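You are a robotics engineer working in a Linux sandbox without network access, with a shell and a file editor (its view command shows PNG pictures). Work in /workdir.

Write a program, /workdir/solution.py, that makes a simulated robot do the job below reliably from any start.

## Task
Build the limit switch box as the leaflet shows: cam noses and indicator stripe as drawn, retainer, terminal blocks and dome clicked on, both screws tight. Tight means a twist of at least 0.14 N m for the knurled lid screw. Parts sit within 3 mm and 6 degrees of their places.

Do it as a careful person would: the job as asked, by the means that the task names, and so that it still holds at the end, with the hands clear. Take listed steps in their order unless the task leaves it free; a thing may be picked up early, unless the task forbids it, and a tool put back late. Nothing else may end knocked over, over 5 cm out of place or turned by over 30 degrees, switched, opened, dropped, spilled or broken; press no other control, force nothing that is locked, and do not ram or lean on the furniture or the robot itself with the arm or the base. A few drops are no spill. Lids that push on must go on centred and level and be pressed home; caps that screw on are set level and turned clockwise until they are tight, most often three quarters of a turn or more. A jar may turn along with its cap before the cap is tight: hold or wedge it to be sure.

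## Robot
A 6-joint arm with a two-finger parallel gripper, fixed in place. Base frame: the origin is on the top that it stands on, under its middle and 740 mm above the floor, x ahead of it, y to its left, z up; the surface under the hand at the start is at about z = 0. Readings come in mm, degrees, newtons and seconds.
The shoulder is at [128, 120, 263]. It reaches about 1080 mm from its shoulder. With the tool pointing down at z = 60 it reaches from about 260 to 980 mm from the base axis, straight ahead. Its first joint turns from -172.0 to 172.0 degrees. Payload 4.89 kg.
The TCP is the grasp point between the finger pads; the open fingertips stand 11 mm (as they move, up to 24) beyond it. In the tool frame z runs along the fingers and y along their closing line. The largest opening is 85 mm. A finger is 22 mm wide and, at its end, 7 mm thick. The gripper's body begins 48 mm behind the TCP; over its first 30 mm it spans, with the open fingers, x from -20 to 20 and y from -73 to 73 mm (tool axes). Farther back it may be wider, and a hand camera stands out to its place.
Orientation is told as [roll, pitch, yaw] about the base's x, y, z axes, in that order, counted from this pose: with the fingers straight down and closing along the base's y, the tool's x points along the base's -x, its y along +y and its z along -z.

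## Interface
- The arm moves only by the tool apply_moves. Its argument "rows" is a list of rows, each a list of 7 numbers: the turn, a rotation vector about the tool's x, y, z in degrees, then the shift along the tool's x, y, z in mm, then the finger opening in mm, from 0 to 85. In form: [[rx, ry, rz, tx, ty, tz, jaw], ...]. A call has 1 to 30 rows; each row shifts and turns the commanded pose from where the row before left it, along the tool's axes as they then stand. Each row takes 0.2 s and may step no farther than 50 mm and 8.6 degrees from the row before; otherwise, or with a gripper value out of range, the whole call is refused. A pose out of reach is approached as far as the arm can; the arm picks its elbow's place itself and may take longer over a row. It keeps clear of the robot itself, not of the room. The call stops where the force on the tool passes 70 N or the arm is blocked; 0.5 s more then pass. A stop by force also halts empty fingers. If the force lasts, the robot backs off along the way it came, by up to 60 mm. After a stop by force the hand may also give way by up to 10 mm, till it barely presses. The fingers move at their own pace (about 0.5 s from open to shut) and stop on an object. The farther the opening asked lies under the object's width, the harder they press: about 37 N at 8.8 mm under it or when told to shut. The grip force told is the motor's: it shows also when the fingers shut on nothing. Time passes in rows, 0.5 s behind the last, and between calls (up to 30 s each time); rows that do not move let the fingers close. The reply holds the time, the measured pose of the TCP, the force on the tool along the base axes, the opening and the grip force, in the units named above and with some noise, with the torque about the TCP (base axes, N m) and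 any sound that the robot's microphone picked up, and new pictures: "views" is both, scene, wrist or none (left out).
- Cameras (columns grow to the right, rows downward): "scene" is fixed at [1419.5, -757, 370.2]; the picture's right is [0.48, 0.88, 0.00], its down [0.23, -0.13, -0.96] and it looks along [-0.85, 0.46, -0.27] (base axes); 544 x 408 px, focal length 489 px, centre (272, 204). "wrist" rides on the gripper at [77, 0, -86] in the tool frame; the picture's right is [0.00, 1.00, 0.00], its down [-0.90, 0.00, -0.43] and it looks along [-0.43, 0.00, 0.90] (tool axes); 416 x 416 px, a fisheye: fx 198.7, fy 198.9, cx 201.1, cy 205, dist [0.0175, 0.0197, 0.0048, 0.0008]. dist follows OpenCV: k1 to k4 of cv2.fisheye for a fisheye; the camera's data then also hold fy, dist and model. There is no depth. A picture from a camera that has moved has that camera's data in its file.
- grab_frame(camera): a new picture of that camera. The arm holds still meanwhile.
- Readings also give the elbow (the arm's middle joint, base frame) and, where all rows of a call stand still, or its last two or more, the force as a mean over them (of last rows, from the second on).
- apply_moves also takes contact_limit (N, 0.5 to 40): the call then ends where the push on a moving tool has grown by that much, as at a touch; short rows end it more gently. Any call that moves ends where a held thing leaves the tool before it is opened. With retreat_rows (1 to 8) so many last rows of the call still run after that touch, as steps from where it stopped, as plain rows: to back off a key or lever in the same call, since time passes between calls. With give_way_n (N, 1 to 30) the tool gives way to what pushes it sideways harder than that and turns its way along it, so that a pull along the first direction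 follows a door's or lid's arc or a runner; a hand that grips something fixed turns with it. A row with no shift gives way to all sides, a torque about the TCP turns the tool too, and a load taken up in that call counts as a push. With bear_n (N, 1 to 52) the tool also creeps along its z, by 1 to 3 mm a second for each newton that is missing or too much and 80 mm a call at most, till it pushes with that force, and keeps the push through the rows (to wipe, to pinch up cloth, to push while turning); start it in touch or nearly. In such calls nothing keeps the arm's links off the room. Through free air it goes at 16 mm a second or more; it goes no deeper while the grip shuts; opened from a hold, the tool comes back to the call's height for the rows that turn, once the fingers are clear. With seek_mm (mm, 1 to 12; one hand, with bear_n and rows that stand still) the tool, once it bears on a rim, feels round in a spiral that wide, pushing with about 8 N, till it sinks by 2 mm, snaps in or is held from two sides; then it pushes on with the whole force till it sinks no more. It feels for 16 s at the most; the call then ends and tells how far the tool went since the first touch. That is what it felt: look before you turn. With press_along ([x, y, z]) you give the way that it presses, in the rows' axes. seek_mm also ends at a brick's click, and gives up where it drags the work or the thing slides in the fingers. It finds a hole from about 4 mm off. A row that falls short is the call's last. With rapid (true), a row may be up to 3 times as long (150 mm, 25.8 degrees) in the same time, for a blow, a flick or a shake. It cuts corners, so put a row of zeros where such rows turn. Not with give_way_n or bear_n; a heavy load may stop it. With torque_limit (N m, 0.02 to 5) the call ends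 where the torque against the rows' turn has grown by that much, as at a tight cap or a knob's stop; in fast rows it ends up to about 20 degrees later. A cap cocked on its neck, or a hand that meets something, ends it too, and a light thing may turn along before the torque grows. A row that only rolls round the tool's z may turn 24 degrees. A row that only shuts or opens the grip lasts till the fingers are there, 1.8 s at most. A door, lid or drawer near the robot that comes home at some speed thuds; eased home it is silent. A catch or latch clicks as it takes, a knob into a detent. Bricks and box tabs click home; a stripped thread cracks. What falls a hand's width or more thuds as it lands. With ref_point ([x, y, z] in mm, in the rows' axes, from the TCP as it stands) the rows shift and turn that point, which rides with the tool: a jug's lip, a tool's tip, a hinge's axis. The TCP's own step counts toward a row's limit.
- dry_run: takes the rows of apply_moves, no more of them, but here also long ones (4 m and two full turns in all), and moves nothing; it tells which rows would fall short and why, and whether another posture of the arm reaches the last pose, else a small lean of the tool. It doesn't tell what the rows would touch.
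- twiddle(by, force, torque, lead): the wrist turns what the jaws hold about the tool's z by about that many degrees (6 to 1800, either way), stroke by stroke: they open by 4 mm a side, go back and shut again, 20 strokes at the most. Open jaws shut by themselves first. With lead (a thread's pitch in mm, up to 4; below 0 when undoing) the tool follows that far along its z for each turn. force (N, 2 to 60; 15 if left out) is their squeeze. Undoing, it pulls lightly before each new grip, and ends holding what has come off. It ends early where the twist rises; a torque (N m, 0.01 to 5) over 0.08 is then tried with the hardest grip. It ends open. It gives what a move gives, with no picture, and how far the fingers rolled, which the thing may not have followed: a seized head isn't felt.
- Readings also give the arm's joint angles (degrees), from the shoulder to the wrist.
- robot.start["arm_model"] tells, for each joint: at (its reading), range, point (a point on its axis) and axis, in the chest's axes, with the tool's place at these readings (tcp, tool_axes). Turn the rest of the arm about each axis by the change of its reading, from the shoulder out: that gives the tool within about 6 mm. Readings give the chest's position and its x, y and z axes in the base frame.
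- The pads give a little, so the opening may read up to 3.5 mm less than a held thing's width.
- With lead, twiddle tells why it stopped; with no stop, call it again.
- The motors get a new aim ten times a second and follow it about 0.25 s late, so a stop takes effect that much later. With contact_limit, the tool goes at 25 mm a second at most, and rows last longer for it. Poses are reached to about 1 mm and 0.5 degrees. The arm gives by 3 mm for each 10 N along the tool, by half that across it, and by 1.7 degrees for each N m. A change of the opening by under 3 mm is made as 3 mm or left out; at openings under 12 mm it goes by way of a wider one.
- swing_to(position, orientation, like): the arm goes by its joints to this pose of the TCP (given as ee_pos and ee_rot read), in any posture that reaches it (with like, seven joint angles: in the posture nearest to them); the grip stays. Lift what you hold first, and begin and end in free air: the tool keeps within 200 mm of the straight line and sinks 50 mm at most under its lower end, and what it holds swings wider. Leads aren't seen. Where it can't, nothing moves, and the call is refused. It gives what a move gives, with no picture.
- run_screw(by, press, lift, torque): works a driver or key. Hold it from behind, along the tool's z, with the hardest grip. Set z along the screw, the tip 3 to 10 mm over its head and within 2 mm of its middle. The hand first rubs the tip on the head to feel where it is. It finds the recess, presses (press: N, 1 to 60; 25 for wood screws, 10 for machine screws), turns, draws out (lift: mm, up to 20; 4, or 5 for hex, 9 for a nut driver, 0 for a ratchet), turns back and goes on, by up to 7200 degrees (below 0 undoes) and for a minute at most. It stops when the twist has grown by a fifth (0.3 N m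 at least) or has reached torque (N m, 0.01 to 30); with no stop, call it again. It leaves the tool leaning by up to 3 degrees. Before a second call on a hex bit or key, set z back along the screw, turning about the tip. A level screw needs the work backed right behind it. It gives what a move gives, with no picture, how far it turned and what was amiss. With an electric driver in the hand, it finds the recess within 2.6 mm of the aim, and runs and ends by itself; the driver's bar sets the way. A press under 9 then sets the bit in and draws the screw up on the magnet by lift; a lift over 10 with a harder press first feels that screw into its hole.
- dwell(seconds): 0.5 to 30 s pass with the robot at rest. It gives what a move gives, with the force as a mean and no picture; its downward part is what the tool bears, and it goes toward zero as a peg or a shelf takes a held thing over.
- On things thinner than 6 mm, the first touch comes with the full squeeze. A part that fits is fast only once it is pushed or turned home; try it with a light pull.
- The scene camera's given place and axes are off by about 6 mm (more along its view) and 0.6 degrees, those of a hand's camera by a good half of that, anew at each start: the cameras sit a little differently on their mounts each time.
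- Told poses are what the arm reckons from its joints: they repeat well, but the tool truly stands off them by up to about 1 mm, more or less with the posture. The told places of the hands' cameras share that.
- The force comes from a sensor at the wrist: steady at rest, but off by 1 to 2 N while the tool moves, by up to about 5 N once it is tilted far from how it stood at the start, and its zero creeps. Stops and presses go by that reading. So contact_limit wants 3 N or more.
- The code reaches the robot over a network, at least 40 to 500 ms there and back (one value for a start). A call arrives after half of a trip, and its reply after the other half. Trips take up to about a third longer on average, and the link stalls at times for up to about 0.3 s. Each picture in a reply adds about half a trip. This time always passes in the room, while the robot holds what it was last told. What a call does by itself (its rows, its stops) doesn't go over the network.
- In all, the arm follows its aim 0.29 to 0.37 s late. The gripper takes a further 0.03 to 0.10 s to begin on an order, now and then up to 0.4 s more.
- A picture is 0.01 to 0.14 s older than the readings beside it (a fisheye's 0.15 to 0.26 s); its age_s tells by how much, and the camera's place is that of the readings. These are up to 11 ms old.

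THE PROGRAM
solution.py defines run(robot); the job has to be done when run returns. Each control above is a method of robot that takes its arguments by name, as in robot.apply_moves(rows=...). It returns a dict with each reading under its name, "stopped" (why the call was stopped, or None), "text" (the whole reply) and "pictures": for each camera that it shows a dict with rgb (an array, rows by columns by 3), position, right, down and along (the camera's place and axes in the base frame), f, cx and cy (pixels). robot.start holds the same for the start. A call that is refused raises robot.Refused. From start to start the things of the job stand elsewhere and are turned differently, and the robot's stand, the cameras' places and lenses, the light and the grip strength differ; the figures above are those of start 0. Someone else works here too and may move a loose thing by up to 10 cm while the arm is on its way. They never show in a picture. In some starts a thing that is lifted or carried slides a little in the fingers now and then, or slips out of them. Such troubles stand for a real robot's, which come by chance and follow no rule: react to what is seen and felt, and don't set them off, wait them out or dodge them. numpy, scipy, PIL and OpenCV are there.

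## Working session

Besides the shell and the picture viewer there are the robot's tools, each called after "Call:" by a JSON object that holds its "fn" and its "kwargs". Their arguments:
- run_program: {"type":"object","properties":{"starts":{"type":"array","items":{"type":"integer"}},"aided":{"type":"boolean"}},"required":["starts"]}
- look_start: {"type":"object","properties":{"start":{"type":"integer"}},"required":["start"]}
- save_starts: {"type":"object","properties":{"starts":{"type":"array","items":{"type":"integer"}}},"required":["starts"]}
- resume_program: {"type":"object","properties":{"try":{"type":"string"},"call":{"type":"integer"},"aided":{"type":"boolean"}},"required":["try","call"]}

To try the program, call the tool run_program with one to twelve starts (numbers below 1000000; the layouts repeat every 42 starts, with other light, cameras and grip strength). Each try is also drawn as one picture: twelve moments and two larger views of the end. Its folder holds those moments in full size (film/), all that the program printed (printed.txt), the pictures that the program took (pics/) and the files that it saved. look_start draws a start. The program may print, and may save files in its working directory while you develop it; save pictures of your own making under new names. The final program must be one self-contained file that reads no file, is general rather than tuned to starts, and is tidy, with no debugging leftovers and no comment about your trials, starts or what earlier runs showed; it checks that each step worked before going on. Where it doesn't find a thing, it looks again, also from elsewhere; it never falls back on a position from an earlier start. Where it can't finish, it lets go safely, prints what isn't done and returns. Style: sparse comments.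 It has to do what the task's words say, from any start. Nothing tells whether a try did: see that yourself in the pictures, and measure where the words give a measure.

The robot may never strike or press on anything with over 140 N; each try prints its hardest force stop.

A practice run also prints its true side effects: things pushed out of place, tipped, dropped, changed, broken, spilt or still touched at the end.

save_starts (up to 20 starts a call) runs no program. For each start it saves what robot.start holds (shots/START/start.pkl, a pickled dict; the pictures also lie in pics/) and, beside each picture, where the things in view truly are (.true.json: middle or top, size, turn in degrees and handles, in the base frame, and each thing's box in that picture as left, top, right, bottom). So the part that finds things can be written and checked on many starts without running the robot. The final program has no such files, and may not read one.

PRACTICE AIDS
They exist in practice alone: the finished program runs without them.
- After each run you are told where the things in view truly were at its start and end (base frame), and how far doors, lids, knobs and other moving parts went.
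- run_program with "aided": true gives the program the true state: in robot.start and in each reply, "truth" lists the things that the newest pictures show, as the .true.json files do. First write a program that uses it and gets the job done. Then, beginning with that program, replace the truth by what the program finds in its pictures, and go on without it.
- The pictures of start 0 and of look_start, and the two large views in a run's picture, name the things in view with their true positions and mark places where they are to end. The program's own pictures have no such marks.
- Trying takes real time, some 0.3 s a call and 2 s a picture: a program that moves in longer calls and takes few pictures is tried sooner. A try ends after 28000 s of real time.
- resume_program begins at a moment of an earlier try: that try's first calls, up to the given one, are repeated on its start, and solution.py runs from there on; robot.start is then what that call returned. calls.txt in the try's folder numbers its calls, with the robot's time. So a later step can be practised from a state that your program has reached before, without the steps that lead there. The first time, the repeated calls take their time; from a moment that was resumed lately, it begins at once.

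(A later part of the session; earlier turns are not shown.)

View /workdir/v/a.jpg

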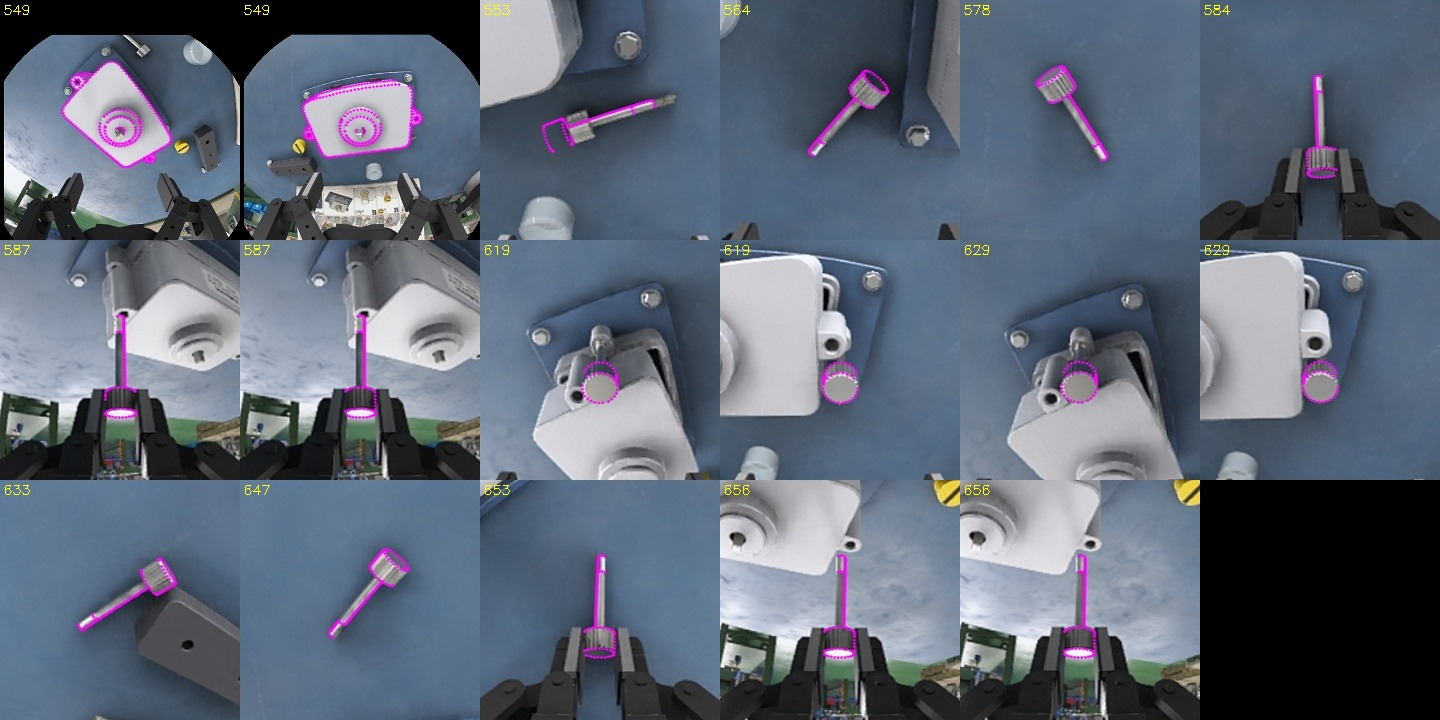

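```bash
cd /workdir && ls && ls dev src && wc -l src/*.py && cat src/70_builder.py
```

```text
dev
pics
runs
shots
solution.py
src
start0
v
dev:
ba.py
base.py
brief.sh
calls.sh
devarm.py
drops.py
e1.py
e2.py
e3.py
e4.py
e4a.py
e5.py
e6.py
exp_fore.py
f.sh
harness.py
homes.pkl
insp.py
joint.py
leaf.py
leaflets.pkl
lib.py
make.py
measure.py
parts0.py
plate.py
plate2.py
sk.py
slides.py
src_028
sub.py
t_insp.py
t_leaf.py
t_map.py
t_plan.py
t_read.py
t_screw.py
t_starts.py
t_stock.py
t_wide.py
tr.sh
truth.py
upd_lp.py
vis.py
why.py
world.py
yaws.py

src:
10_geometry.py
12_parts.py
13_kinds.py
15_hand.py
20_vision.py
25_reach.py
30_arm.py
40_find.py
45_bench.py
50_grasp.py
55_leaflet.py
60_handling.py
70_builder.py
   194 src/10_geometry.py
   118 src/12_parts.py
    94 src/13_kinds.py
    46 src/15_hand.py
   243 src/20_vision.py
   154 src/25_reach.py
    98 src/30_arm.py
   196 src/40_find.py
   375 src/45_bench.py
   248 src/50_grasp.py
    66 src/55_leaflet.py
   225 src/60_handling.py
   309 src/70_builder.py
  2366 total


# ---------------------------------------------------------------- building

DABS = [(0, 0), (2, 0), (-2, 0), (1, 1.7), (-1, -1.7), (-1, 1.7), (1, -1.7), (3.8, 0), (-3.8, 0)]


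class Builder(Handler):
    """Works through the leaflet."""

    def __init__(self, robot):
        arm = Arm(robot)
        super().__init__(arm, Bench(arm))
        self.done = self.retries = 0
        self.at_seat = self.inserted = self.tight = False

    def explore(self):
        bench = self.bench
        views = bench.look_around()
        bench.edge_past_leaflet()
        views = bench.find_fixtures(views)
        views = bench.survey(places_within(bench.box.pose, 1080, 680), views)
        bench.take_stock(views)
        self.leaflet_home = bench.leaflet
        if self.make_way():
            views = bench.survey(places_within(bench.box.pose, 1080, 680))
        bench.calibrate()
        bench.update_large(views)
        bench.take_stock(views)
        bench.mark_places()
        self.make_way()

    def build(self):
        self.explore()
        checkpoint(self)  #dev
        for step in STEPS[self.done:]:
            self.fit(step)
            self.done += 1
            checkpoint(self)  #dev

    def clear_up(self):
        """Puts down what is held, takes the hand away and puts the leaflet back."""
        if self.load:
            with contextlib.suppress(Mishap, Stuck):
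                self.put_aside(self.lean)
        if self.load:
            self.arm.move(placed(self.arm.aim, self.arm.aim[:3, 3] * [1, 1, 0]), speed=25, contact_limit=4)
            self.let_go(self.width + 10, 60)
        self.lift(max(0, 220 - self.arm.aim[2, 3]))
        self.put_leaflet_back()

    def fit(self, step):
        """Fits one part, mending what goes wrong on the way."""
        thing, drives, setbacks = None, 0, 0
        self.retries, self.inserted = 0, False
        for _ in range(16):
            self.at_seat = self.inserted or bool(thing and not self.bench.failed)
            try:
                if thing is None:
                    drives = 0
                    if step.kind is DRUM:
                        self.square_shaft()
                    self.fetch(step)
                    self.insert(step)
                elif self.inserted and step.forced and drives < 3 and self.is_within(step, thing, step.forced + 2):
                    drives += 1
                    if step.kind is SCREW:
                        self.tighten(step, thing)
                    else:
                        self.press_on(step)
                elif step.kind is SCREW and drives and self.inserted:
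                    break
                else:
                    drives = 0
                    self.take_back(step, thing)
                    self.insert(step)
            except (Mishap, OutOfReach) as mishap:
                note('MISHAP', mishap)  #dev
                self.recover(step)
                if isinstance(mishap, OutOfReach):
                    setbacks += 1
                    if setbacks > 4:
                        raise
                    self.open_way(setbacks)
            if thing in self.bench.things:
                self.bench.things.remove(thing)
            thing = self.inspect(step) if self.at_seat and not self.load else None
            if thing and self.inserted and self.is_home(step, thing, drives):
                thing.fixed = True
                self.bench.unsettled.clear()
                self.bench.failed.clear()
                return
        raise Stuck(f"the {step.kind.name} could not be fitted")

    def recover(self, step):
        """Puts the part down for a fresh grip; the shaft, which can only be laid flat, gets more tries first."""
        self.retries += 1
        if self.load and (step.kind is not SHAFT or self.retries % 3 == 0):
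            self.at_seat = False
            with contextlib.suppress(Mishap):
                self.put_aside(self.lean or 50 * (step.kind is SHAFT))

    def open_way(self, setbacks):
        """Tries one remedy after another for a part that the arm can't get at."""
        if self.load or self.make_way(45):
            return
        if setbacks == 2:
            self.put_leaflet_back()
        else:
            self.bench.start_afresh()

    def is_within(self, step, thing, height):
        """Whether the part stands straight on its seat, or no more than this over it."""
        offset = inv(self.bench.box.pose @ step.seat) @ thing.pose
        turned = abs(wrap(yaw_of(offset), step.kind.period)) if step.kind.period else 0
        return np.hypot(*offset[:2, 3]) < 3.5 and offset[2, 3] < height and tilt_of(offset) < 5 and turned < 5

    def is_home(self, step, thing, drives):
        if step.kind is SCREW:
            return self.tight and drives and self.is_within(step, thing, 2.8)
        if step.clicks:
            return self.is_within(step, thing, 4 if self.arm.clicked else 1.0) and (self.arm.clicked or drives > 2)
        if step.forced:
            return drives and self.is_within(step, thing, 1.2 if drives < 3 else 2.8)
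        return self.is_within(step, thing, 4)

    def fetch(self, step):
        """Ends with the part in the fingers, held so that it can be fitted."""
        bench, kind = self.bench, step.kind

        for attempt in range(8):
            if self.load:
                return
            if attempt == 4:
                self.make_way(45)
            thing = bench.find(kind)
            room = bench.room(thing)
            note('found', kind.name, thing.pose[:3, 3], round(yaw_of(thing.pose)), round(tilt_of(thing.pose)), round(thing.score, 2))  #dev
            sketch(thing.views[0], [(thing.shape, thing.pose)])  #dev
            fitting = fitting_grasp(step, thing.pose, bench.box.pose, room)
            grasp = fitting or staging_grasp(kind, thing.pose, room)
            if not grasp:
                if not self.make_way():
                    self.drag_clear(thing)
                continue
            note('fitting' if fitting else 'staging', round(grasp.cost), round(grasp.lean), round(grasp.end_lean), grasp.opening)  #dev
            square = self.take(thing, grasp)
            if fitting and square:
                self.measure_load()
                return self.lift(40)
            self.lift(30)
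            self.put_aside(grasp.end_lean if square else grasp.lean,
                           lambda pose: leads_on(step, pose, bench.box.pose, room))
        raise Stuck(f"the {kind.name} can't be brought into a pose in which it can be taken")

    def take_back(self, step, thing):
        """Lifts off a part that has stuck on its way."""
        yaws = yaw_of(thing.pose) - yaw_of(step.seat) + np.array(step.hands)
        grasps = [upright_grasp(step.kind, thing.pose, yaw, step.tips) for yaw in yaws]
        grasp = min(grasps, key=lambda grasp: abs(posture(grasp.tool[None])[2][0]))
        grasp.opening = round(grasp.width + 7)
        self.take(thing, grasp)
        self.measure_load()
        self.lift(max(10, step.entry + 10 - (inv(self.bench.box.pose @ step.seat) @ thing.pose)[2, 3]))

    def insert(self, step):
        arm, bench = self.arm, self.bench
        self.at_seat, self.inserted = True, False
        room = bench.room()
        seat = seat_for(step, bench.box.pose, self.held, room, 0.1)
        if seat is None:
            raise Mishap("the hand has no room at the seat")
        self.travel(raised(seat @ inv(self.held), step.entry + 8), room)
        maybe_drop(self, step)  #dev
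        bench.look()
        if step.kind is not SHAFT and self.has_slid() and self.retries < 5:
            raise Mishap(f"the {step.kind.name} has slid in the fingers")
        if step.kind is not LID:
            seat = bench.drift([(self.load.shape, arm.pose @ self.held)]) @ seat
        goal = seat @ inv(self.held)
        arm.reach(raised(goal, step.entry + 3))
        arm.clicked = False
        if not ((step.kind is not SCREW or self.find_hole(step, goal)) and self.feel_in(step, goal)):
            self.lift(step.entry + 10 - (arm.pose[2, 3] - goal[2, 3]))
            self.held = self.held @ flat(yaw=90 * (step.kind is SHAFT))
            raise Mishap(f"the {step.kind.name} does not go in")
        self.press([step.push])
        self.inserted = True
        self.let_go(self.width + 6, step.entry + 25)

    def find_hole(self, step, goal):
        """Dabs the screw's tip round the goal until it drops into the lid; rubbing would turn it in the fingers."""
        for offset in DABS:
            aim = frame(carry(flat(yaw=yaw_of(goal @ DOWN)), (*offset, 0))) @ goal
            if offset != DABS[0]:
                self.arm.reach(raised(self.arm.aim, 3), raised(aim, step.entry + 3))
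            left = self.touch_down(raised(aim, step.entry - 10), 12, 4)
            note('dab', offset, round(left, 1))  #dev
            if left < 4:
                return True
        return False

    def feel_in(self, step, goal):
        """Lowers the part until only the last stretch is left, feeling for the way where it catches."""
        arm, tries, last = self.arm, 0, np.inf
        while tries < 4:
            gap = self.touch_down(placed(arm.aim, [*arm.aim[:2, 3], goal[2, 3] - 3])) - 3
            note('gap', round(gap, 1), arm.pose[:2, 3] - goal[:2, 3])  #dev
            if gap < max(step.forced + 1.5, 7 if step.kind is SHAFT else 4):
                return True
            tries, last = (tries if gap > last - 3 else 0) + 1, gap
            if tries % 2 or not step.kind.period:
                self.bear(10, [STILL] * 3, seek_mm=3 + tries)
            else:
                self.bear(8, [[0, 0, turn, 0, 0, 0] for turn in np.repeat([1, -1, -1, 1], 4) * tries / 2])
            self.bear(2, [STILL] * 4)
        return False

    def press(self, forces):
        for force in forces:
            self.bear(force, [STILL] * 8)
            note('press', force, round(self.arm.pose[2, 3], 1), self.arm.clicked)  #dev
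            if self.arm.clicked:
                break
        self.bear(2, [STILL] * 5)

    def press_on(self, step):
        """Presses a part home with the closed fingertips."""
        seat = self.bench.box.pose @ step.seat
        top = carry(seat, EZ * step.kind.shape.points[:, 2].max()) + EZ * finger_tip(0)
        tools = np.array([pointing_down(top, yaw_of(self.bench.box.pose) + hand) for hand in step.hands])
        tool = tools[np.abs(posture(tools)[2]).argmin()]
        self.arm.jaw = 0.0
        self.travel(raised(tool, step.forced + 8), self.bench.room())
        self.touch_down(raised(tool, -3))
        self.inserted = bool(self.arm.stopped)
        if self.inserted:
            self.press((18, 30, 42, 52))
        self.lift(40)

    def inspect(self, step):
        """The part as it stands on or over its seat; None if it isn't there."""
        bench, shape = self.bench, step.kind.shape
        seat = bench.box.pose @ step.seat
        thing = Thing(shape, seat, step.kind)
        bench.things.append(thing)
        views, screens = bench.look_closely(thing), bench.screens(thing)
        guesses = [raised(seat, height) for height in np.arange(-3, step.entry + 3, 1.5)]
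        spread = np.array([1, 1, 1, 1, 1, 3 * bool(step.kind.period)])
        thing.pose, thing.score = locate(shape, guesses, views, 5, screens, spread, keep=4)
        if step.kind in (SCREW, LID) and (thing.score < 0.3 or not self.is_within(step, thing, step.entry)):
            askew = [guess @ flat(yaw=yaw) for guess in guesses[:22:3] for yaw in range(-12, 13, 4)]
            guesses = askew if step.kind is LID else guesses[:8]
            fit = locate(shape, guesses, views, 14, screens, spread * [1, 1, 1, 4, 4, 1], keep=4)
            thing.pose, thing.score = max((thing.pose, thing.score), fit, key=lambda fit: fit[1])
        thing.views = views
        note('inspect', step.kind.name, round(thing.score, 2), (inv(seat) @ thing.pose)[:3, 3], turn_of(inv(seat) @ thing.pose))  #dev
        for view in views: sketch(view, [(shape, thing.pose, screens)])  #dev
        # A fit well under the seat has caught on the part below.
        if thing.score > 0.3 and (thing.pose[2, 3] > seat[2, 3] - 3 or step.kind in (SHAFT, SCREW)):
            return thing
        if self.inserted:
            # Glare can hide a part that the hand has just felt going home.
            thing.pose = seat
            return thing
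        bench.things.remove(thing)
        bench.unsettled.append(seat[:3, 3])
        return None

    def square_shaft(self):
        """Pinches the shaft's square top, which turns it and the cams true to the box."""
        box = self.bench.box.pose
        tools = np.array([pointing_down(carry(box, EZ * (96 + finger_tip(6))), yaw_of(box) + turn)
                          for turn in range(0, 360, 90)])
        tool = tools[np.abs(posture(tools)[2]).argmin()]
        if not self.load:
            self.arm.jaw = 18.0
            self.travel(raised(tool, 22), self.bench.room())
            if self.touch_down(tool) < 3:
                self.arm.grip(2)
            self.let_go(18, 30)

    def tighten(self, step, thing):
        """Turns the screw by its knurled head; it is tight when the twist is reached twice running."""
        arm, box = self.arm, self.bench.box.pose
        pose = placed(box, [*(box @ step.seat)[:2, 3], thing.pose[2, 3]])
        grasps = [upright_grasp(SCREW, pose, yaw_of(box) + turn, step.tips) for turn in range(0, 360, 90)]
        grasp = min(grasps, key=lambda grasp: abs(posture(grasp.tool[None])[2][0]))
        arm.jaw = grasp.width + 10
        self.travel(raised(grasp.tool, 25), self.bench.room())
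        self.touch_down(grasp.tool)
        self.tight = (arm.twiddle(1800) or arm.twiddle(1800)) and arm.twiddle(30)
        self.inserted = arm.opening > grasp.width / 2
        self.lift(40)


def run(robot):
    builder = Builder(robot)
    restore(builder)  #dev
    for stage in (builder.build, builder.clear_up):
        try:
            stage()
        except Exception as problem:
            note('TROUBLE', traceback.format_exc())  #dev
            print(f"Trouble: {problem}.")
    if builder.done < len(STEPS):
        print("Not fitted:", ", ".join(step.kind.name for step in STEPS[builder.done:]))
    else:
        print("The limit switch box is built.")
```

```bash
cd /workdir && cat src/10_geometry.py src/12_parts.py src/13_kinds.py src/15_hand.py
```

```text
"""Builds the limit switch box: finds every part with the hand camera, fits it and checks the result."""
import contextlib
import dataclasses
import functools
import itertools

import cv2
import numpy as np
from scipy.spatial.transform import Rotation

EX, EY, EZ = np.eye(3)


# ---------------------------------------------------------------- geometry

def unit(v):
    v = np.asarray(v, float)
    return v / np.maximum(np.linalg.norm(v, axis=-1, keepdims=True), 1e-9)


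def wrap(angle, period=360.0):
    return (angle + period / 2) % period - period / 2


def frame(position=(0, 0, 0), turn=(0, 0, 0)):
    """A 4x4 pose from a position and a rotation vector in degrees."""
    pose = np.eye(4)
    pose[:3, :3] = Rotation.from_rotvec(np.array(turn, float), degrees=True).as_matrix()
    pose[:3, 3] = position
    return pose


def flat(x=0.0, y=0.0, z=0.0, yaw=0.0):
    return frame((x, y, z), (0, 0, yaw))


def spin(axis, angle):
    return frame(turn=np.asarray(axis) * angle)


def inv(pose):
    out = np.eye(4)
    out[:3, :3] = pose[:3, :3].T
    out[:3, 3] = -pose[:3, :3].T @ pose[:3, 3]
    return out


def carry(pose, points):
    return np.asarray(points, float) @ pose[:3, :3].T + pose[:3, 3]


def turn_of(pose):
    return Rotation.from_matrix(pose[:3, :3]).as_rotvec(degrees=True)


def yaw_of(pose):
    return np.degrees(np.arctan2(pose[1, 0] - pose[0, 1], pose[0, 0] + pose[1, 1]))


def tilt_of(pose):
    return np.degrees(np.arccos(np.clip(pose[2, 2], -1, 1)))


def apart(a, b):
    """Distance and angle between two poses."""
    return np.linalg.norm(a[:3, 3] - b[:3, 3]), np.linalg.norm(turn_of(inv(a) @ b))


def placed(pose, position):
    out = pose.copy()
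    out[:3, 3] = position
    return out


def raised(pose, height):
    return flat(z=height) @ pose


def circle(radius, x=0.0, y=0.0, n=32):
    a = np.arange(n) * 2 * np.pi / n
    return np.c_[x + radius * np.cos(a), y + radius * np.sin(a)]


def hull(*outlines):
    points = np.vstack(outlines).astype(np.float32)
    return cv2.convexHull(points)[:, 0].astype(float)


def rect(length, width, corner=0.0, x=0.0, y=0.0):
    signs = np.array([[1, 1], [-1, 1], [-1, -1], [1, -1]])
    centres = signs * [length / 2 - corner, width / 2 - corner] + [x, y]
    return hull(*(circle(corner, *c, n=16) for c in centres)) if corner else centres


class Shape:
    """A rigid thing as convex prisms, with sample points on the edges that a camera can see."""

    def __init__(self, spacing=1.5):
        self.spacing = spacing
        self.solids, self.corners, self.rows = [], [], []
        self._skin = None

    def _add(self, point, along, face_a, face_b, smooth, weight, pose):
        rotate = pose[:3, :3].T
        n = len(point)
        self.rows.append(np.c_[carry(pose, point), along @ rotate, face_a @ rotate, face_b @ rotate,
                               np.broadcast_to(smooth, n), np.full(n, weight)])

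    def ring(self, outline, z, facing=1, hole=False, weight=1.0, pose=np.eye(4)):
        """The rim of a face at this height; a hole or a marking shows only from the face's side."""
        sides = np.roll(outline, -1, 0) - outline
        run = np.r_[0, np.cumsum(np.linalg.norm(sides, axis=1))]
        n = max(12, 4 * round(run[-1] / self.spacing / 4))
        at = (np.arange(n) + 0.5) * run[-1] / n
        i = np.searchsorted(run, at) - 1
        along = np.c_[unit(sides)[i], np.zeros(n)]
        point = np.c_[outline[i], np.full(n, z)] + along * (at - run[i])[:, None]
        cap = np.tile(EZ * facing, (n, 1))
        self._add(point, along, cap, cap if hole else np.cross(along, EZ), 0, weight, pose)
        return self

    def prism(self, outline, low, high, weight=1.0, rims=(1, 1), pose=np.eye(4)):
        sides = unit(np.roll(outline, -1, 0) - outline)
        outward = np.c_[sides[:, 1], -sides[:, 0], np.zeros(len(sides))]
        normals = np.r_[outward, [EZ, -EZ]] @ pose[:3, :3].T
        offsets = np.r_[(outward[:, :2] * outline).sum(1), high, -low] + normals @ pose[:3, 3]
        self.solids.append((normals, offsets))
        self.corners.append(carry(pose, [(*p, z) for z in (low, high) for p in outline]))
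        if weight:
            for z, facing, share in zip((low, high), (-1, 1), rims):
                if share:
                    self.ring(outline, z, facing, weight=weight * share, pose=pose)
            n = max(1, round((high - low) / self.spacing) - 1)
            before = np.roll(outward, 1, 0)
            for z in np.linspace(low, high, n + 2)[1:-1]:
                self._add(np.c_[outline, np.full(len(outline), z)], np.tile(EZ, (len(outline), 1)),
                          before, outward, (before * outward).sum(1) > 0.7, weight, pose)
        return self

    def edges(self, pose, eye, screens=()):
        """Visible edge samples in the shape's frame: points, directions, weights, and which are outline."""
        if len(self.rows) > 1:
            self.rows = [np.vstack(self.rows)]
        rows = self.rows[0]
        local_eye = carry(inv(pose), eye)
        sight = local_eye - rows[:, :3]
        a, b = (rows[:, 6:9] * sight).sum(1) > 0, (rows[:, 9:12] * sight).sum(1) > 0
        keep = np.where(rows[:, 12] > 0, a != b, a | b)
        rows, outline = rows[keep], (a != b)[keep]
        start = rows[:, :3] + 0.15 * (rows[:, 6:9] + rows[:, 9:12])
        clear = ~self.hides(start, local_eye)
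        for other, where in screens:
            clear &= ~other.hides(carry(inv(where) @ pose, start), carry(inv(where), eye))
        rows = rows[clear]
        return rows[:, :3], rows[:, 3:6], rows[:, 13], outline[clear]

    def hides(self, points, eye):
        hidden = np.zeros(len(points), bool)
        for normals, offsets in self.solids:
            start = points @ normals.T - offsets
            slope = normals @ eye - offsets - start
            at = -start / np.where(np.abs(slope) < 1e-9, 1e-9, slope)
            enter = np.where(slope < 0, at, 0).max(1, initial=0)
            hidden |= enter < np.where(slope >= 0, at, 1).min(1, initial=1)
        return hidden

    def gap(self, points):
        """Roughly how far each point stands outside the shape."""
        return np.min([(points @ normals.T - offsets).max(1) for normals, offsets in self.solids], axis=0)

    @property
    def skin(self):
        """Points about 4 mm apart on the sides of the prisms."""
        if self._skin is None:
            walls = []
            for corners in self.corners:
                low, high = np.split(corners, 2)
                steps = np.linalg.norm(np.roll(low, -1, 0) - low, axis=1)
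                if steps.max() > 4:
                    low = np.vstack([np.linspace(a, b, int(step / 4) + 1, endpoint=False)
                                     for a, b, step in zip(low, np.roll(low, -1, 0), steps)])
                rise = high[0] - low[0]
                walls += [low + rise * share for share in np.linspace(0, 1, int(np.linalg.norm(rise) / 4) + 2)]
            self._skin = np.vstack(walls)
        return self._skin

    @property
    def points(self):
        return np.vstack(self.corners)

    @property
    def middle(self):
        points = self.points
        return (points.min(0) + points.max(0)) / 2


# ---------------------------------------------------------------- the kit
# Box frame: x runs from the switch posts to the terminal rail, the cable glands face -y.
# A part's frame has its origin under its middle, with z up as it is fitted.

def housing_shape():
    shape = Shape(2.0).ring(rect(130.2, 88.1, 10.3), 34.4, hole=True).ring(rect(117.7, 75.5, 4), 38.4, hole=True)
    for side in (1, -1):
        shape.prism(rect(120, 2.6, y=side * 39.4), 9, 38.1, 0).prism(rect(2.6, 78, x=side * 60.5), 9, 38.1, 0)
        shape.prism(rect(112, 3, y=side * 42.3), 9, 34.1, 0).prism(rect(3, 70, x=side * 63.3), 9, 34.1, 0)
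        shape.prism(hull(circle(7.45, side * 72), rect(1, 14.9, x=side * 64)), 9, 34.1, 0)
        shape.ring(circle(7.45, side * 72), 34.1, hole=True, weight=0.7).ring(circle(3, side * 72), 34.1, hole=True)
        shape.prism(circle(2, -40, side * 11, 16), 35, 68, rims=(0, 1))
    shape.prism(rect(18, 34, 1, x=-40), 20, 35, rims=(0, 1))
    shape.prism(circle(11.7), 20, 28.3, rims=(0, 1)).ring(circle(8.35), 28.3, hole=True)
    shape.prism(rect(27.5, 65.7, x=38), 23, 25, rims=(0, 1))
    for x, y in itertools.product((86, -86), (44, -44)):
        shape.prism(circle(8.5, x, y, 8), 9, 15, 0)
    return shape.prism(rect(122, 80), 9, 20, 0).prism(rect(90, 8, y=-46), 12, 30, 0)


FIXTURE_PLATE = Shape().prism(rect(196, 112, 3), 0, 9, 0)


def stand_shape(loaded):
    shape = Shape(2.0).prism(rect(150, 39.4, 4.5, x=50), 0, 28)
    if loaded:
        shape.prism(rect(10, 10), 28, 58, rims=(0, 1)).prism(circle(4.5), 58, 97, rims=(0, 1))
    return shape.ring(circle(3.1, 50), 28, hole=True).ring(circle(3.1, 100), 28, hole=True)


def bush_shape():
    shape = Shape(1.0).prism(circle(10.7), 11, 18).prism(circle(7.6), 0, 11, rims=(1, 0))
    return shape.ring(circle(5.2), 18, hole=True).ring(circle(5.2), 0, -1, hole=True)


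def shaft_shape():
    shape = Shape(1.5).prism(rect(10, 10), 24, 54, rims=(0, 1)).prism(circle(4.5), 54, 81, rims=(0, 1))
    return shape.prism(rect(6, 6), 81, 93, rims=(0, 1)).prism(circle(4.5), 0, 24, rims=(0, 0))


def cam_shape():
    shape = Shape(1.0).prism(hull(circle(11.4), circle(4, 12.8, n=16)), 0, 9)
    return shape.ring(rect(10.4, 10.4), 9, hole=True).ring(rect(10.4, 10.4), 0, -1, hole=True)


def spacer_shape():
    return Shape(1.0).prism(circle(10.5), 0, 9).ring(circle(7.6), 9, hole=True).ring(circle(7.6), 0, -1, hole=True)


def plate_shape(width, height, faces=(1, -1)):
    shape = Shape(1.0).prism(rect(width, 33.9, 2.2), 0, height)
    for side, facing in itertools.product((1, -1), faces):
        shape.ring(circle(2.2, 0, side * 11), height * (facing > 0), facing, hole=True)
    return shape


def switch_shape():
    shape = plate_shape(17.7, 10).prism(circle(3, 18.8, 1, 16), 2, 8, 1.5, rims=(0.5, 1))
    shape.prism(rect(15, 1.4), 3, 7, rims=(0.5, 1), pose=flat(13.2, -7.8, 0, 58))
    for y in (-9, 0, 9):
        shape.prism(rect(7, 1.5, x=-12.4, y=y), 4, 6, 0.3)
    return shape


def block_shape():
    shape = Shape(1.0).prism(rect(24, 15, 0.8), 0, 22).ring(rect(24.1, 15.1), 7)
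    shape.ring(rect(6.4, 6.4), 0, -1, hole=True)
    for side in (1, -1):
        shape.ring(rect(6, 6), 12, hole=True, weight=1.5, pose=frame((0, 0, 13), (0, side * 90, 0)))
    return shape.ring(circle(2.5, 6), 22, hole=True).ring(circle(2.5, -6), 22, hole=True)


def lid_shape():
    shape = Shape(2.0).prism(rect(130.1, 88.1, 10.3), 0, 45).ring(circle(5), 59, hole=True)
    shape.prism(circle(23.9), 45, 55, 0.4, rims=(0, 1)).prism(circle(17.3), 55, 59, 0.5, rims=(0, 1))
    for side in (1, -1):
        shape.prism(hull(circle(7.45, side * 72), rect(1, 14.9, x=side * 64)), 0, 45)
        shape.ring(circle(3.3, side * 72), 45, hole=True)
    return shape


def screw_shape():
    shape = Shape(1.0).prism(circle(8.6), 55, 67).prism(circle(2.5, n=16), 13, 55, rims=(0, 0))
    return shape.prism(circle(2.45, n=16), 0.4, 13, rims=(2.5, 0)).ring(circle(2.55, n=16), 13.6, -1, weight=1.5)


def drum_shape():
    return Shape(1.0).prism(circle(15), 0, 16).ring(rect(28, 5), 16, hole=True).ring(rect(6.5, 6.5), 0, -1, hole=True)


def dome_shape():
    return Shape(1.0).prism(circle(20.6), 0, 25).ring(circle(17.8), 25, hole=True, weight=0.3)


def retainer_shape():
    shape = Shape(1.0).prism(rect(14, 33.9, 1.5), 0, 11)
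    return shape.ring(circle(2.2, 0, 11), 0, -1, hole=True).ring(circle(2.2, 0, -11), 0, -1, hole=True)


# The leaflet's origin is the middle of its lower edge; it faces -y.
BOARD = frame((0, 0, 2), (60, 0, 0))
BOARD_SIZE = np.array([420.0, 305.0])
LEAFLET = Shape(8.0).prism(rect(*BOARD_SIZE, y=152.5), -5, 0, pose=BOARD).prism(rect(420, 185, y=97.5), 0, 3)


def leaflet_bulk():
    """The leaflet in small pieces, so that heights and silhouettes follow it closely."""
    shape = Shape().prism(rect(330, 50, y=170), 0, 70, 0)
    for x in np.linspace(-157.5, 157.5, 4):
        shape.prism(rect(105, 190, x=x, y=95), 0, 4, 0)
        for y in np.arange(12.7, 305, 25.4):
            shape.prism(rect(105, 25.4, x=x, y=y), -6, 0, 0, pose=BOARD)
    return shape


LEAFLET_BULK = leaflet_bulk()


UPRIGHT, UPSIDE_DOWN, ON_SIDE, ON_END = (0, 0, 0), (180, 0, 0), (90, 0, 0), (0, 90, 0)


@dataclasses.dataclass(eq=False)
class Kind:
    """A sort of part."""
    name: str
    shape: Shape
    period: float           # the turn about its axis that maps it onto itself; 0 if it is round
    held: tuple             # the heights between which the pads can hold it
    colour: tuple           # its tones less those of the table
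    rests: tuple            # the turns in which it can lie
    pinched: str = ""       # the axes along which the fingers may close; none are named if its sides are round
    lowest: float = 1.5     # how far down the fingertips may go when it is upright
    squeeze: float = 85.0   # how far under its width the fingers are told to close

    @property
    def core(self):
        return np.linspace(*self.held, 12)[:, None] * EZ

    def mismatch(self, colour):
        spread = np.array([0.16, 0.05, 0.07]) + 0.13 * np.abs(self.colour)
        return np.linalg.norm((colour - np.array(self.colour)) / spread)

    def resting(self, turn):
        """The poses, with the middle over the origin, in which it may lie with this turn."""
        pose = frame(turn=turn)
        pose[:3, 3] = -np.r_[carry(pose, self.shape.middle)[:2], carry(pose, self.shape.points)[:, 2].min()]
        period = self.period if abs(pose[2, 2]) > 0.99 else 360
        step = 6 if np.ptp(carry(pose, self.shape.points)[:, :2], axis=0).max() > 50 else 10
        return [flat(yaw=yaw) @ pose for yaw in np.arange(0, period or 1, step)]


STEEL = (0.15, -0.14, -0.25)
BUSH = Kind("bush", bush_shape(), 0, (11, 18), (-0.14, -0.29, -0.84), (UPRIGHT, UPSIDE_DOWN, (74, 0, 0)))
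SHAFT = Kind("shaft", shaft_shape(), 180, (58, 81), STEEL, (ON_SIDE,), lowest=58)
RED_CAM = Kind("red cam", cam_shape(), 360, (0, 9), (-0.3, -0.85, -0.98), (UPRIGHT, ON_SIDE), "yz")
GREEN_CAM = Kind("green cam", cam_shape(), 360, (0, 9), (-0.34, 0.44, -0.04), (UPRIGHT, ON_SIDE), "yz")
SPACER = Kind("spacer", spacer_shape(), 0, (0, 9), (-0.71, -0.1, -0.16), (UPRIGHT, ON_SIDE))
SWITCH = Kind("microswitch", switch_shape(), 360, (0, 10), (-0.52, -0.18, -0.3),
              (UPRIGHT, UPSIDE_DOWN, ON_SIDE, (-90, 0, 0)), "yz")
INSULATOR = Kind("insulator", plate_shape(18, 8), 180, (0, 8), (0.5, -0.18, -0.34), (UPRIGHT, ON_SIDE, ON_END), "xyz")
RETAINER = Kind("retainer", retainer_shape(), 180, (0, 11), (0.06, -0.56, -0.98),
                (UPRIGHT, UPSIDE_DOWN, ON_SIDE, ON_END), "xyz")
BLUE_BLOCK, YELLOW_BLOCK, GREY_BLOCK = (
    Kind(f"{name} terminal block", block_shape(), 180, (6, 20), colour, (ON_SIDE, UPRIGHT, ON_END, UPSIDE_DOWN), "xyz")
    for name, colour in (("blue", (-0.12, 0.14, 0.5)), ("yellow", (0.16, -0.23, -1.02)),
                         ("grey", (0.03, -0.14, -0.24))))
LID = Kind("lid", lid_shape(), 180, (46, 55), (0.45, -0.16, -0.3), (UPRIGHT,), lowest=47)
SCREW = Kind("lid screw", screw_shape(), 0, (55, 67), STEEL,
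             ((83.3, 0, 0), (93, 0, 0), (74, 0, 0), UPSIDE_DOWN), lowest=53)
DRUM = Kind("indicator drum", drum_shape(), 180, (0, 16), (0.07, -0.23, -1.04), (UPRIGHT, UPSIDE_DOWN, ON_SIDE))
DOME = Kind("dome", dome_shape(), 0, (6, 25), (0.33, -0.12, -0.24), (UPRIGHT, ON_SIDE), squeeze=5)
SMALL_KINDS = (BUSH, SHAFT, RED_CAM, GREEN_CAM, SPACER, SWITCH, INSULATOR, RETAINER, BLUE_BLOCK, YELLOW_BLOCK,
               GREY_BLOCK, SCREW, DRUM, DOME)
HOUSING, STAND, LOADED_STAND = housing_shape(), stand_shape(False), stand_shape(True)
SHAFT_IN_STAND = flat(z=4)


@dataclasses.dataclass(eq=False)
class Step:
    """One part of the leaflet's plan; places are in the box frame."""
    kind: Kind
    seat: np.ndarray
    entry: float             # how far over its seat it first meets something
    tips: float              # the fingertips' height on the part
    hands: tuple = (0, 180)  # the yaws of the hand for which there is room at the seat
    forced: float = 0.0      # the last stretch, which takes pressing or turning
    clicks: bool = False
    push: float = 8.0        # how hard it can be pushed without sliding in the fingers


ANY_HAND = tuple(range(0, 360, 30))
STEPS = [
    Step(BUSH, flat(z=18), 12, 11.5, forced=8, push=18),
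    Step(SHAFT, flat(z=11.5), 25, 58, ANY_HAND),
    Step(RED_CAM, flat(z=36, yaw=180), 69, 1.5),
    Step(SPACER, flat(z=45), 60, 1.5),
    Step(GREEN_CAM, flat(z=54, yaw=-90), 51, 1.5, (90, 270)),
    Step(SWITCH, flat(-40, 0, 35), 33, 1.5),
    Step(INSULATOR, flat(-40, 0, 45), 23, 1.5),
    Step(SWITCH, flat(-40, 0, 53), 15, 1.5),
    Step(RETAINER, flat(-40, 0, 63), 5, 1.5, (0, 90, 180, 270), 3, True, 18),
    Step(BLUE_BLOCK, flat(38, 0, 25), 5, 9, (0, 180), 3, True, 18),
    Step(YELLOW_BLOCK, flat(38, -22, 25), 5, 14.5, (90, 270), 3, True, 18),
    Step(GREY_BLOCK, flat(38, 22, 25), 5, 14.5, (90, 270), 3, True, 18),
    Step(LID, flat(z=34), 32, 47, ANY_HAND),
    Step(SCREW, flat(-72, 0, 25), 55, 59.5, ANY_HAND, 5),
    Step(SCREW, flat(72, 0, 25), 55, 59.5, ANY_HAND, 5),
    Step(DRUM, flat(z=93.3), 12, 3, ANY_HAND),
    Step(DOME, flat(z=89), 23, 10, ANY_HAND, 3, True),
]


# ---------------------------------------------------------------- the hand

DOWN = spin(EY, 180)
SIDEWAYS = np.array([[0, 0, 1, 0], [1, 0, 0, 0], [0, 1, 0, 0], [0, 0, 0, 1]], float)
CAMERA = frame((77, 0, -86), (0, -25.5, 0)) @ flat(yaw=90)
PAD_HALF_WIDTH = 11.0


def finger_tip(opening):
    """How far the fingertips stand beyond the TCP."""
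    return np.sqrt(57.15 ** 2 - (opening / 2 - 5.5) ** 2) - 32.7


def hand_shape(opening):
    return rounded_hand(round(opening * 2) / 2)


@functools.cache
def rounded_hand(opening):
    """Fingers, links and palm in the tool frame; outlines are in y and z."""
    y, tip = opening / 2, finger_tip(opening)
    knuckle = 66 + opening * 0.05
    pieces = [(11.0, [(y, tip), (y + 7, tip), (y + 7, tip - 38), (y, tip - 38)]),
              (8.0, [(y + 7, tip - 6), (y + 13.5, tip - 8), (y + 13.5, tip - 40), (y + 7, tip - 40)]),
              (14.0, [(y + 2, tip - 38), (y + 14, tip - 38), (y + 31, tip - 45), (knuckle, -72),
                      (knuckle - 6, -88), (y + 2, tip - 50)]),
              (20.0, [(y + 1, tip - 38), (y + 13, tip - 38), (y + 13, tip - 50), (20, -85), (5, -85),
                      (y + 1, tip - 50)])]
    shape = Shape()
    for (half, outline), side in itertools.product(pieces, (1, -1)):
        shape.prism(hull(np.array(outline) * [side, 1]), -half, half, weight=0, pose=SIDEWAYS)
    palm = hull([(-25, -48), (25, -48), (43, -78), (-43, -78), (38, -100), (-38, -100)])
    return shape.prism(palm, -15, 15, weight=0, pose=SIDEWAYS)


@functools.cache
def hand_points(opening):
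    """Points on the whole hand with its camera, sparser away from the fingertips."""
    body = Shape().prism(circle(44), -170, -78, 0).prism(rect(24, 42, x=-48), -112, -70, 0)
    body.prism(rect(66, 36, x=69), -150, -80, 0)
    points = np.vstack([hand_shape(opening).skin, body.skin])
    near = points[:, 2] > -15
    _, sparse = np.unique(np.round(points[~near] / 9), axis=0, return_index=True)
    return np.vstack([points[near], points[~near][sparse], hand_shape(opening).points, body.points])
```

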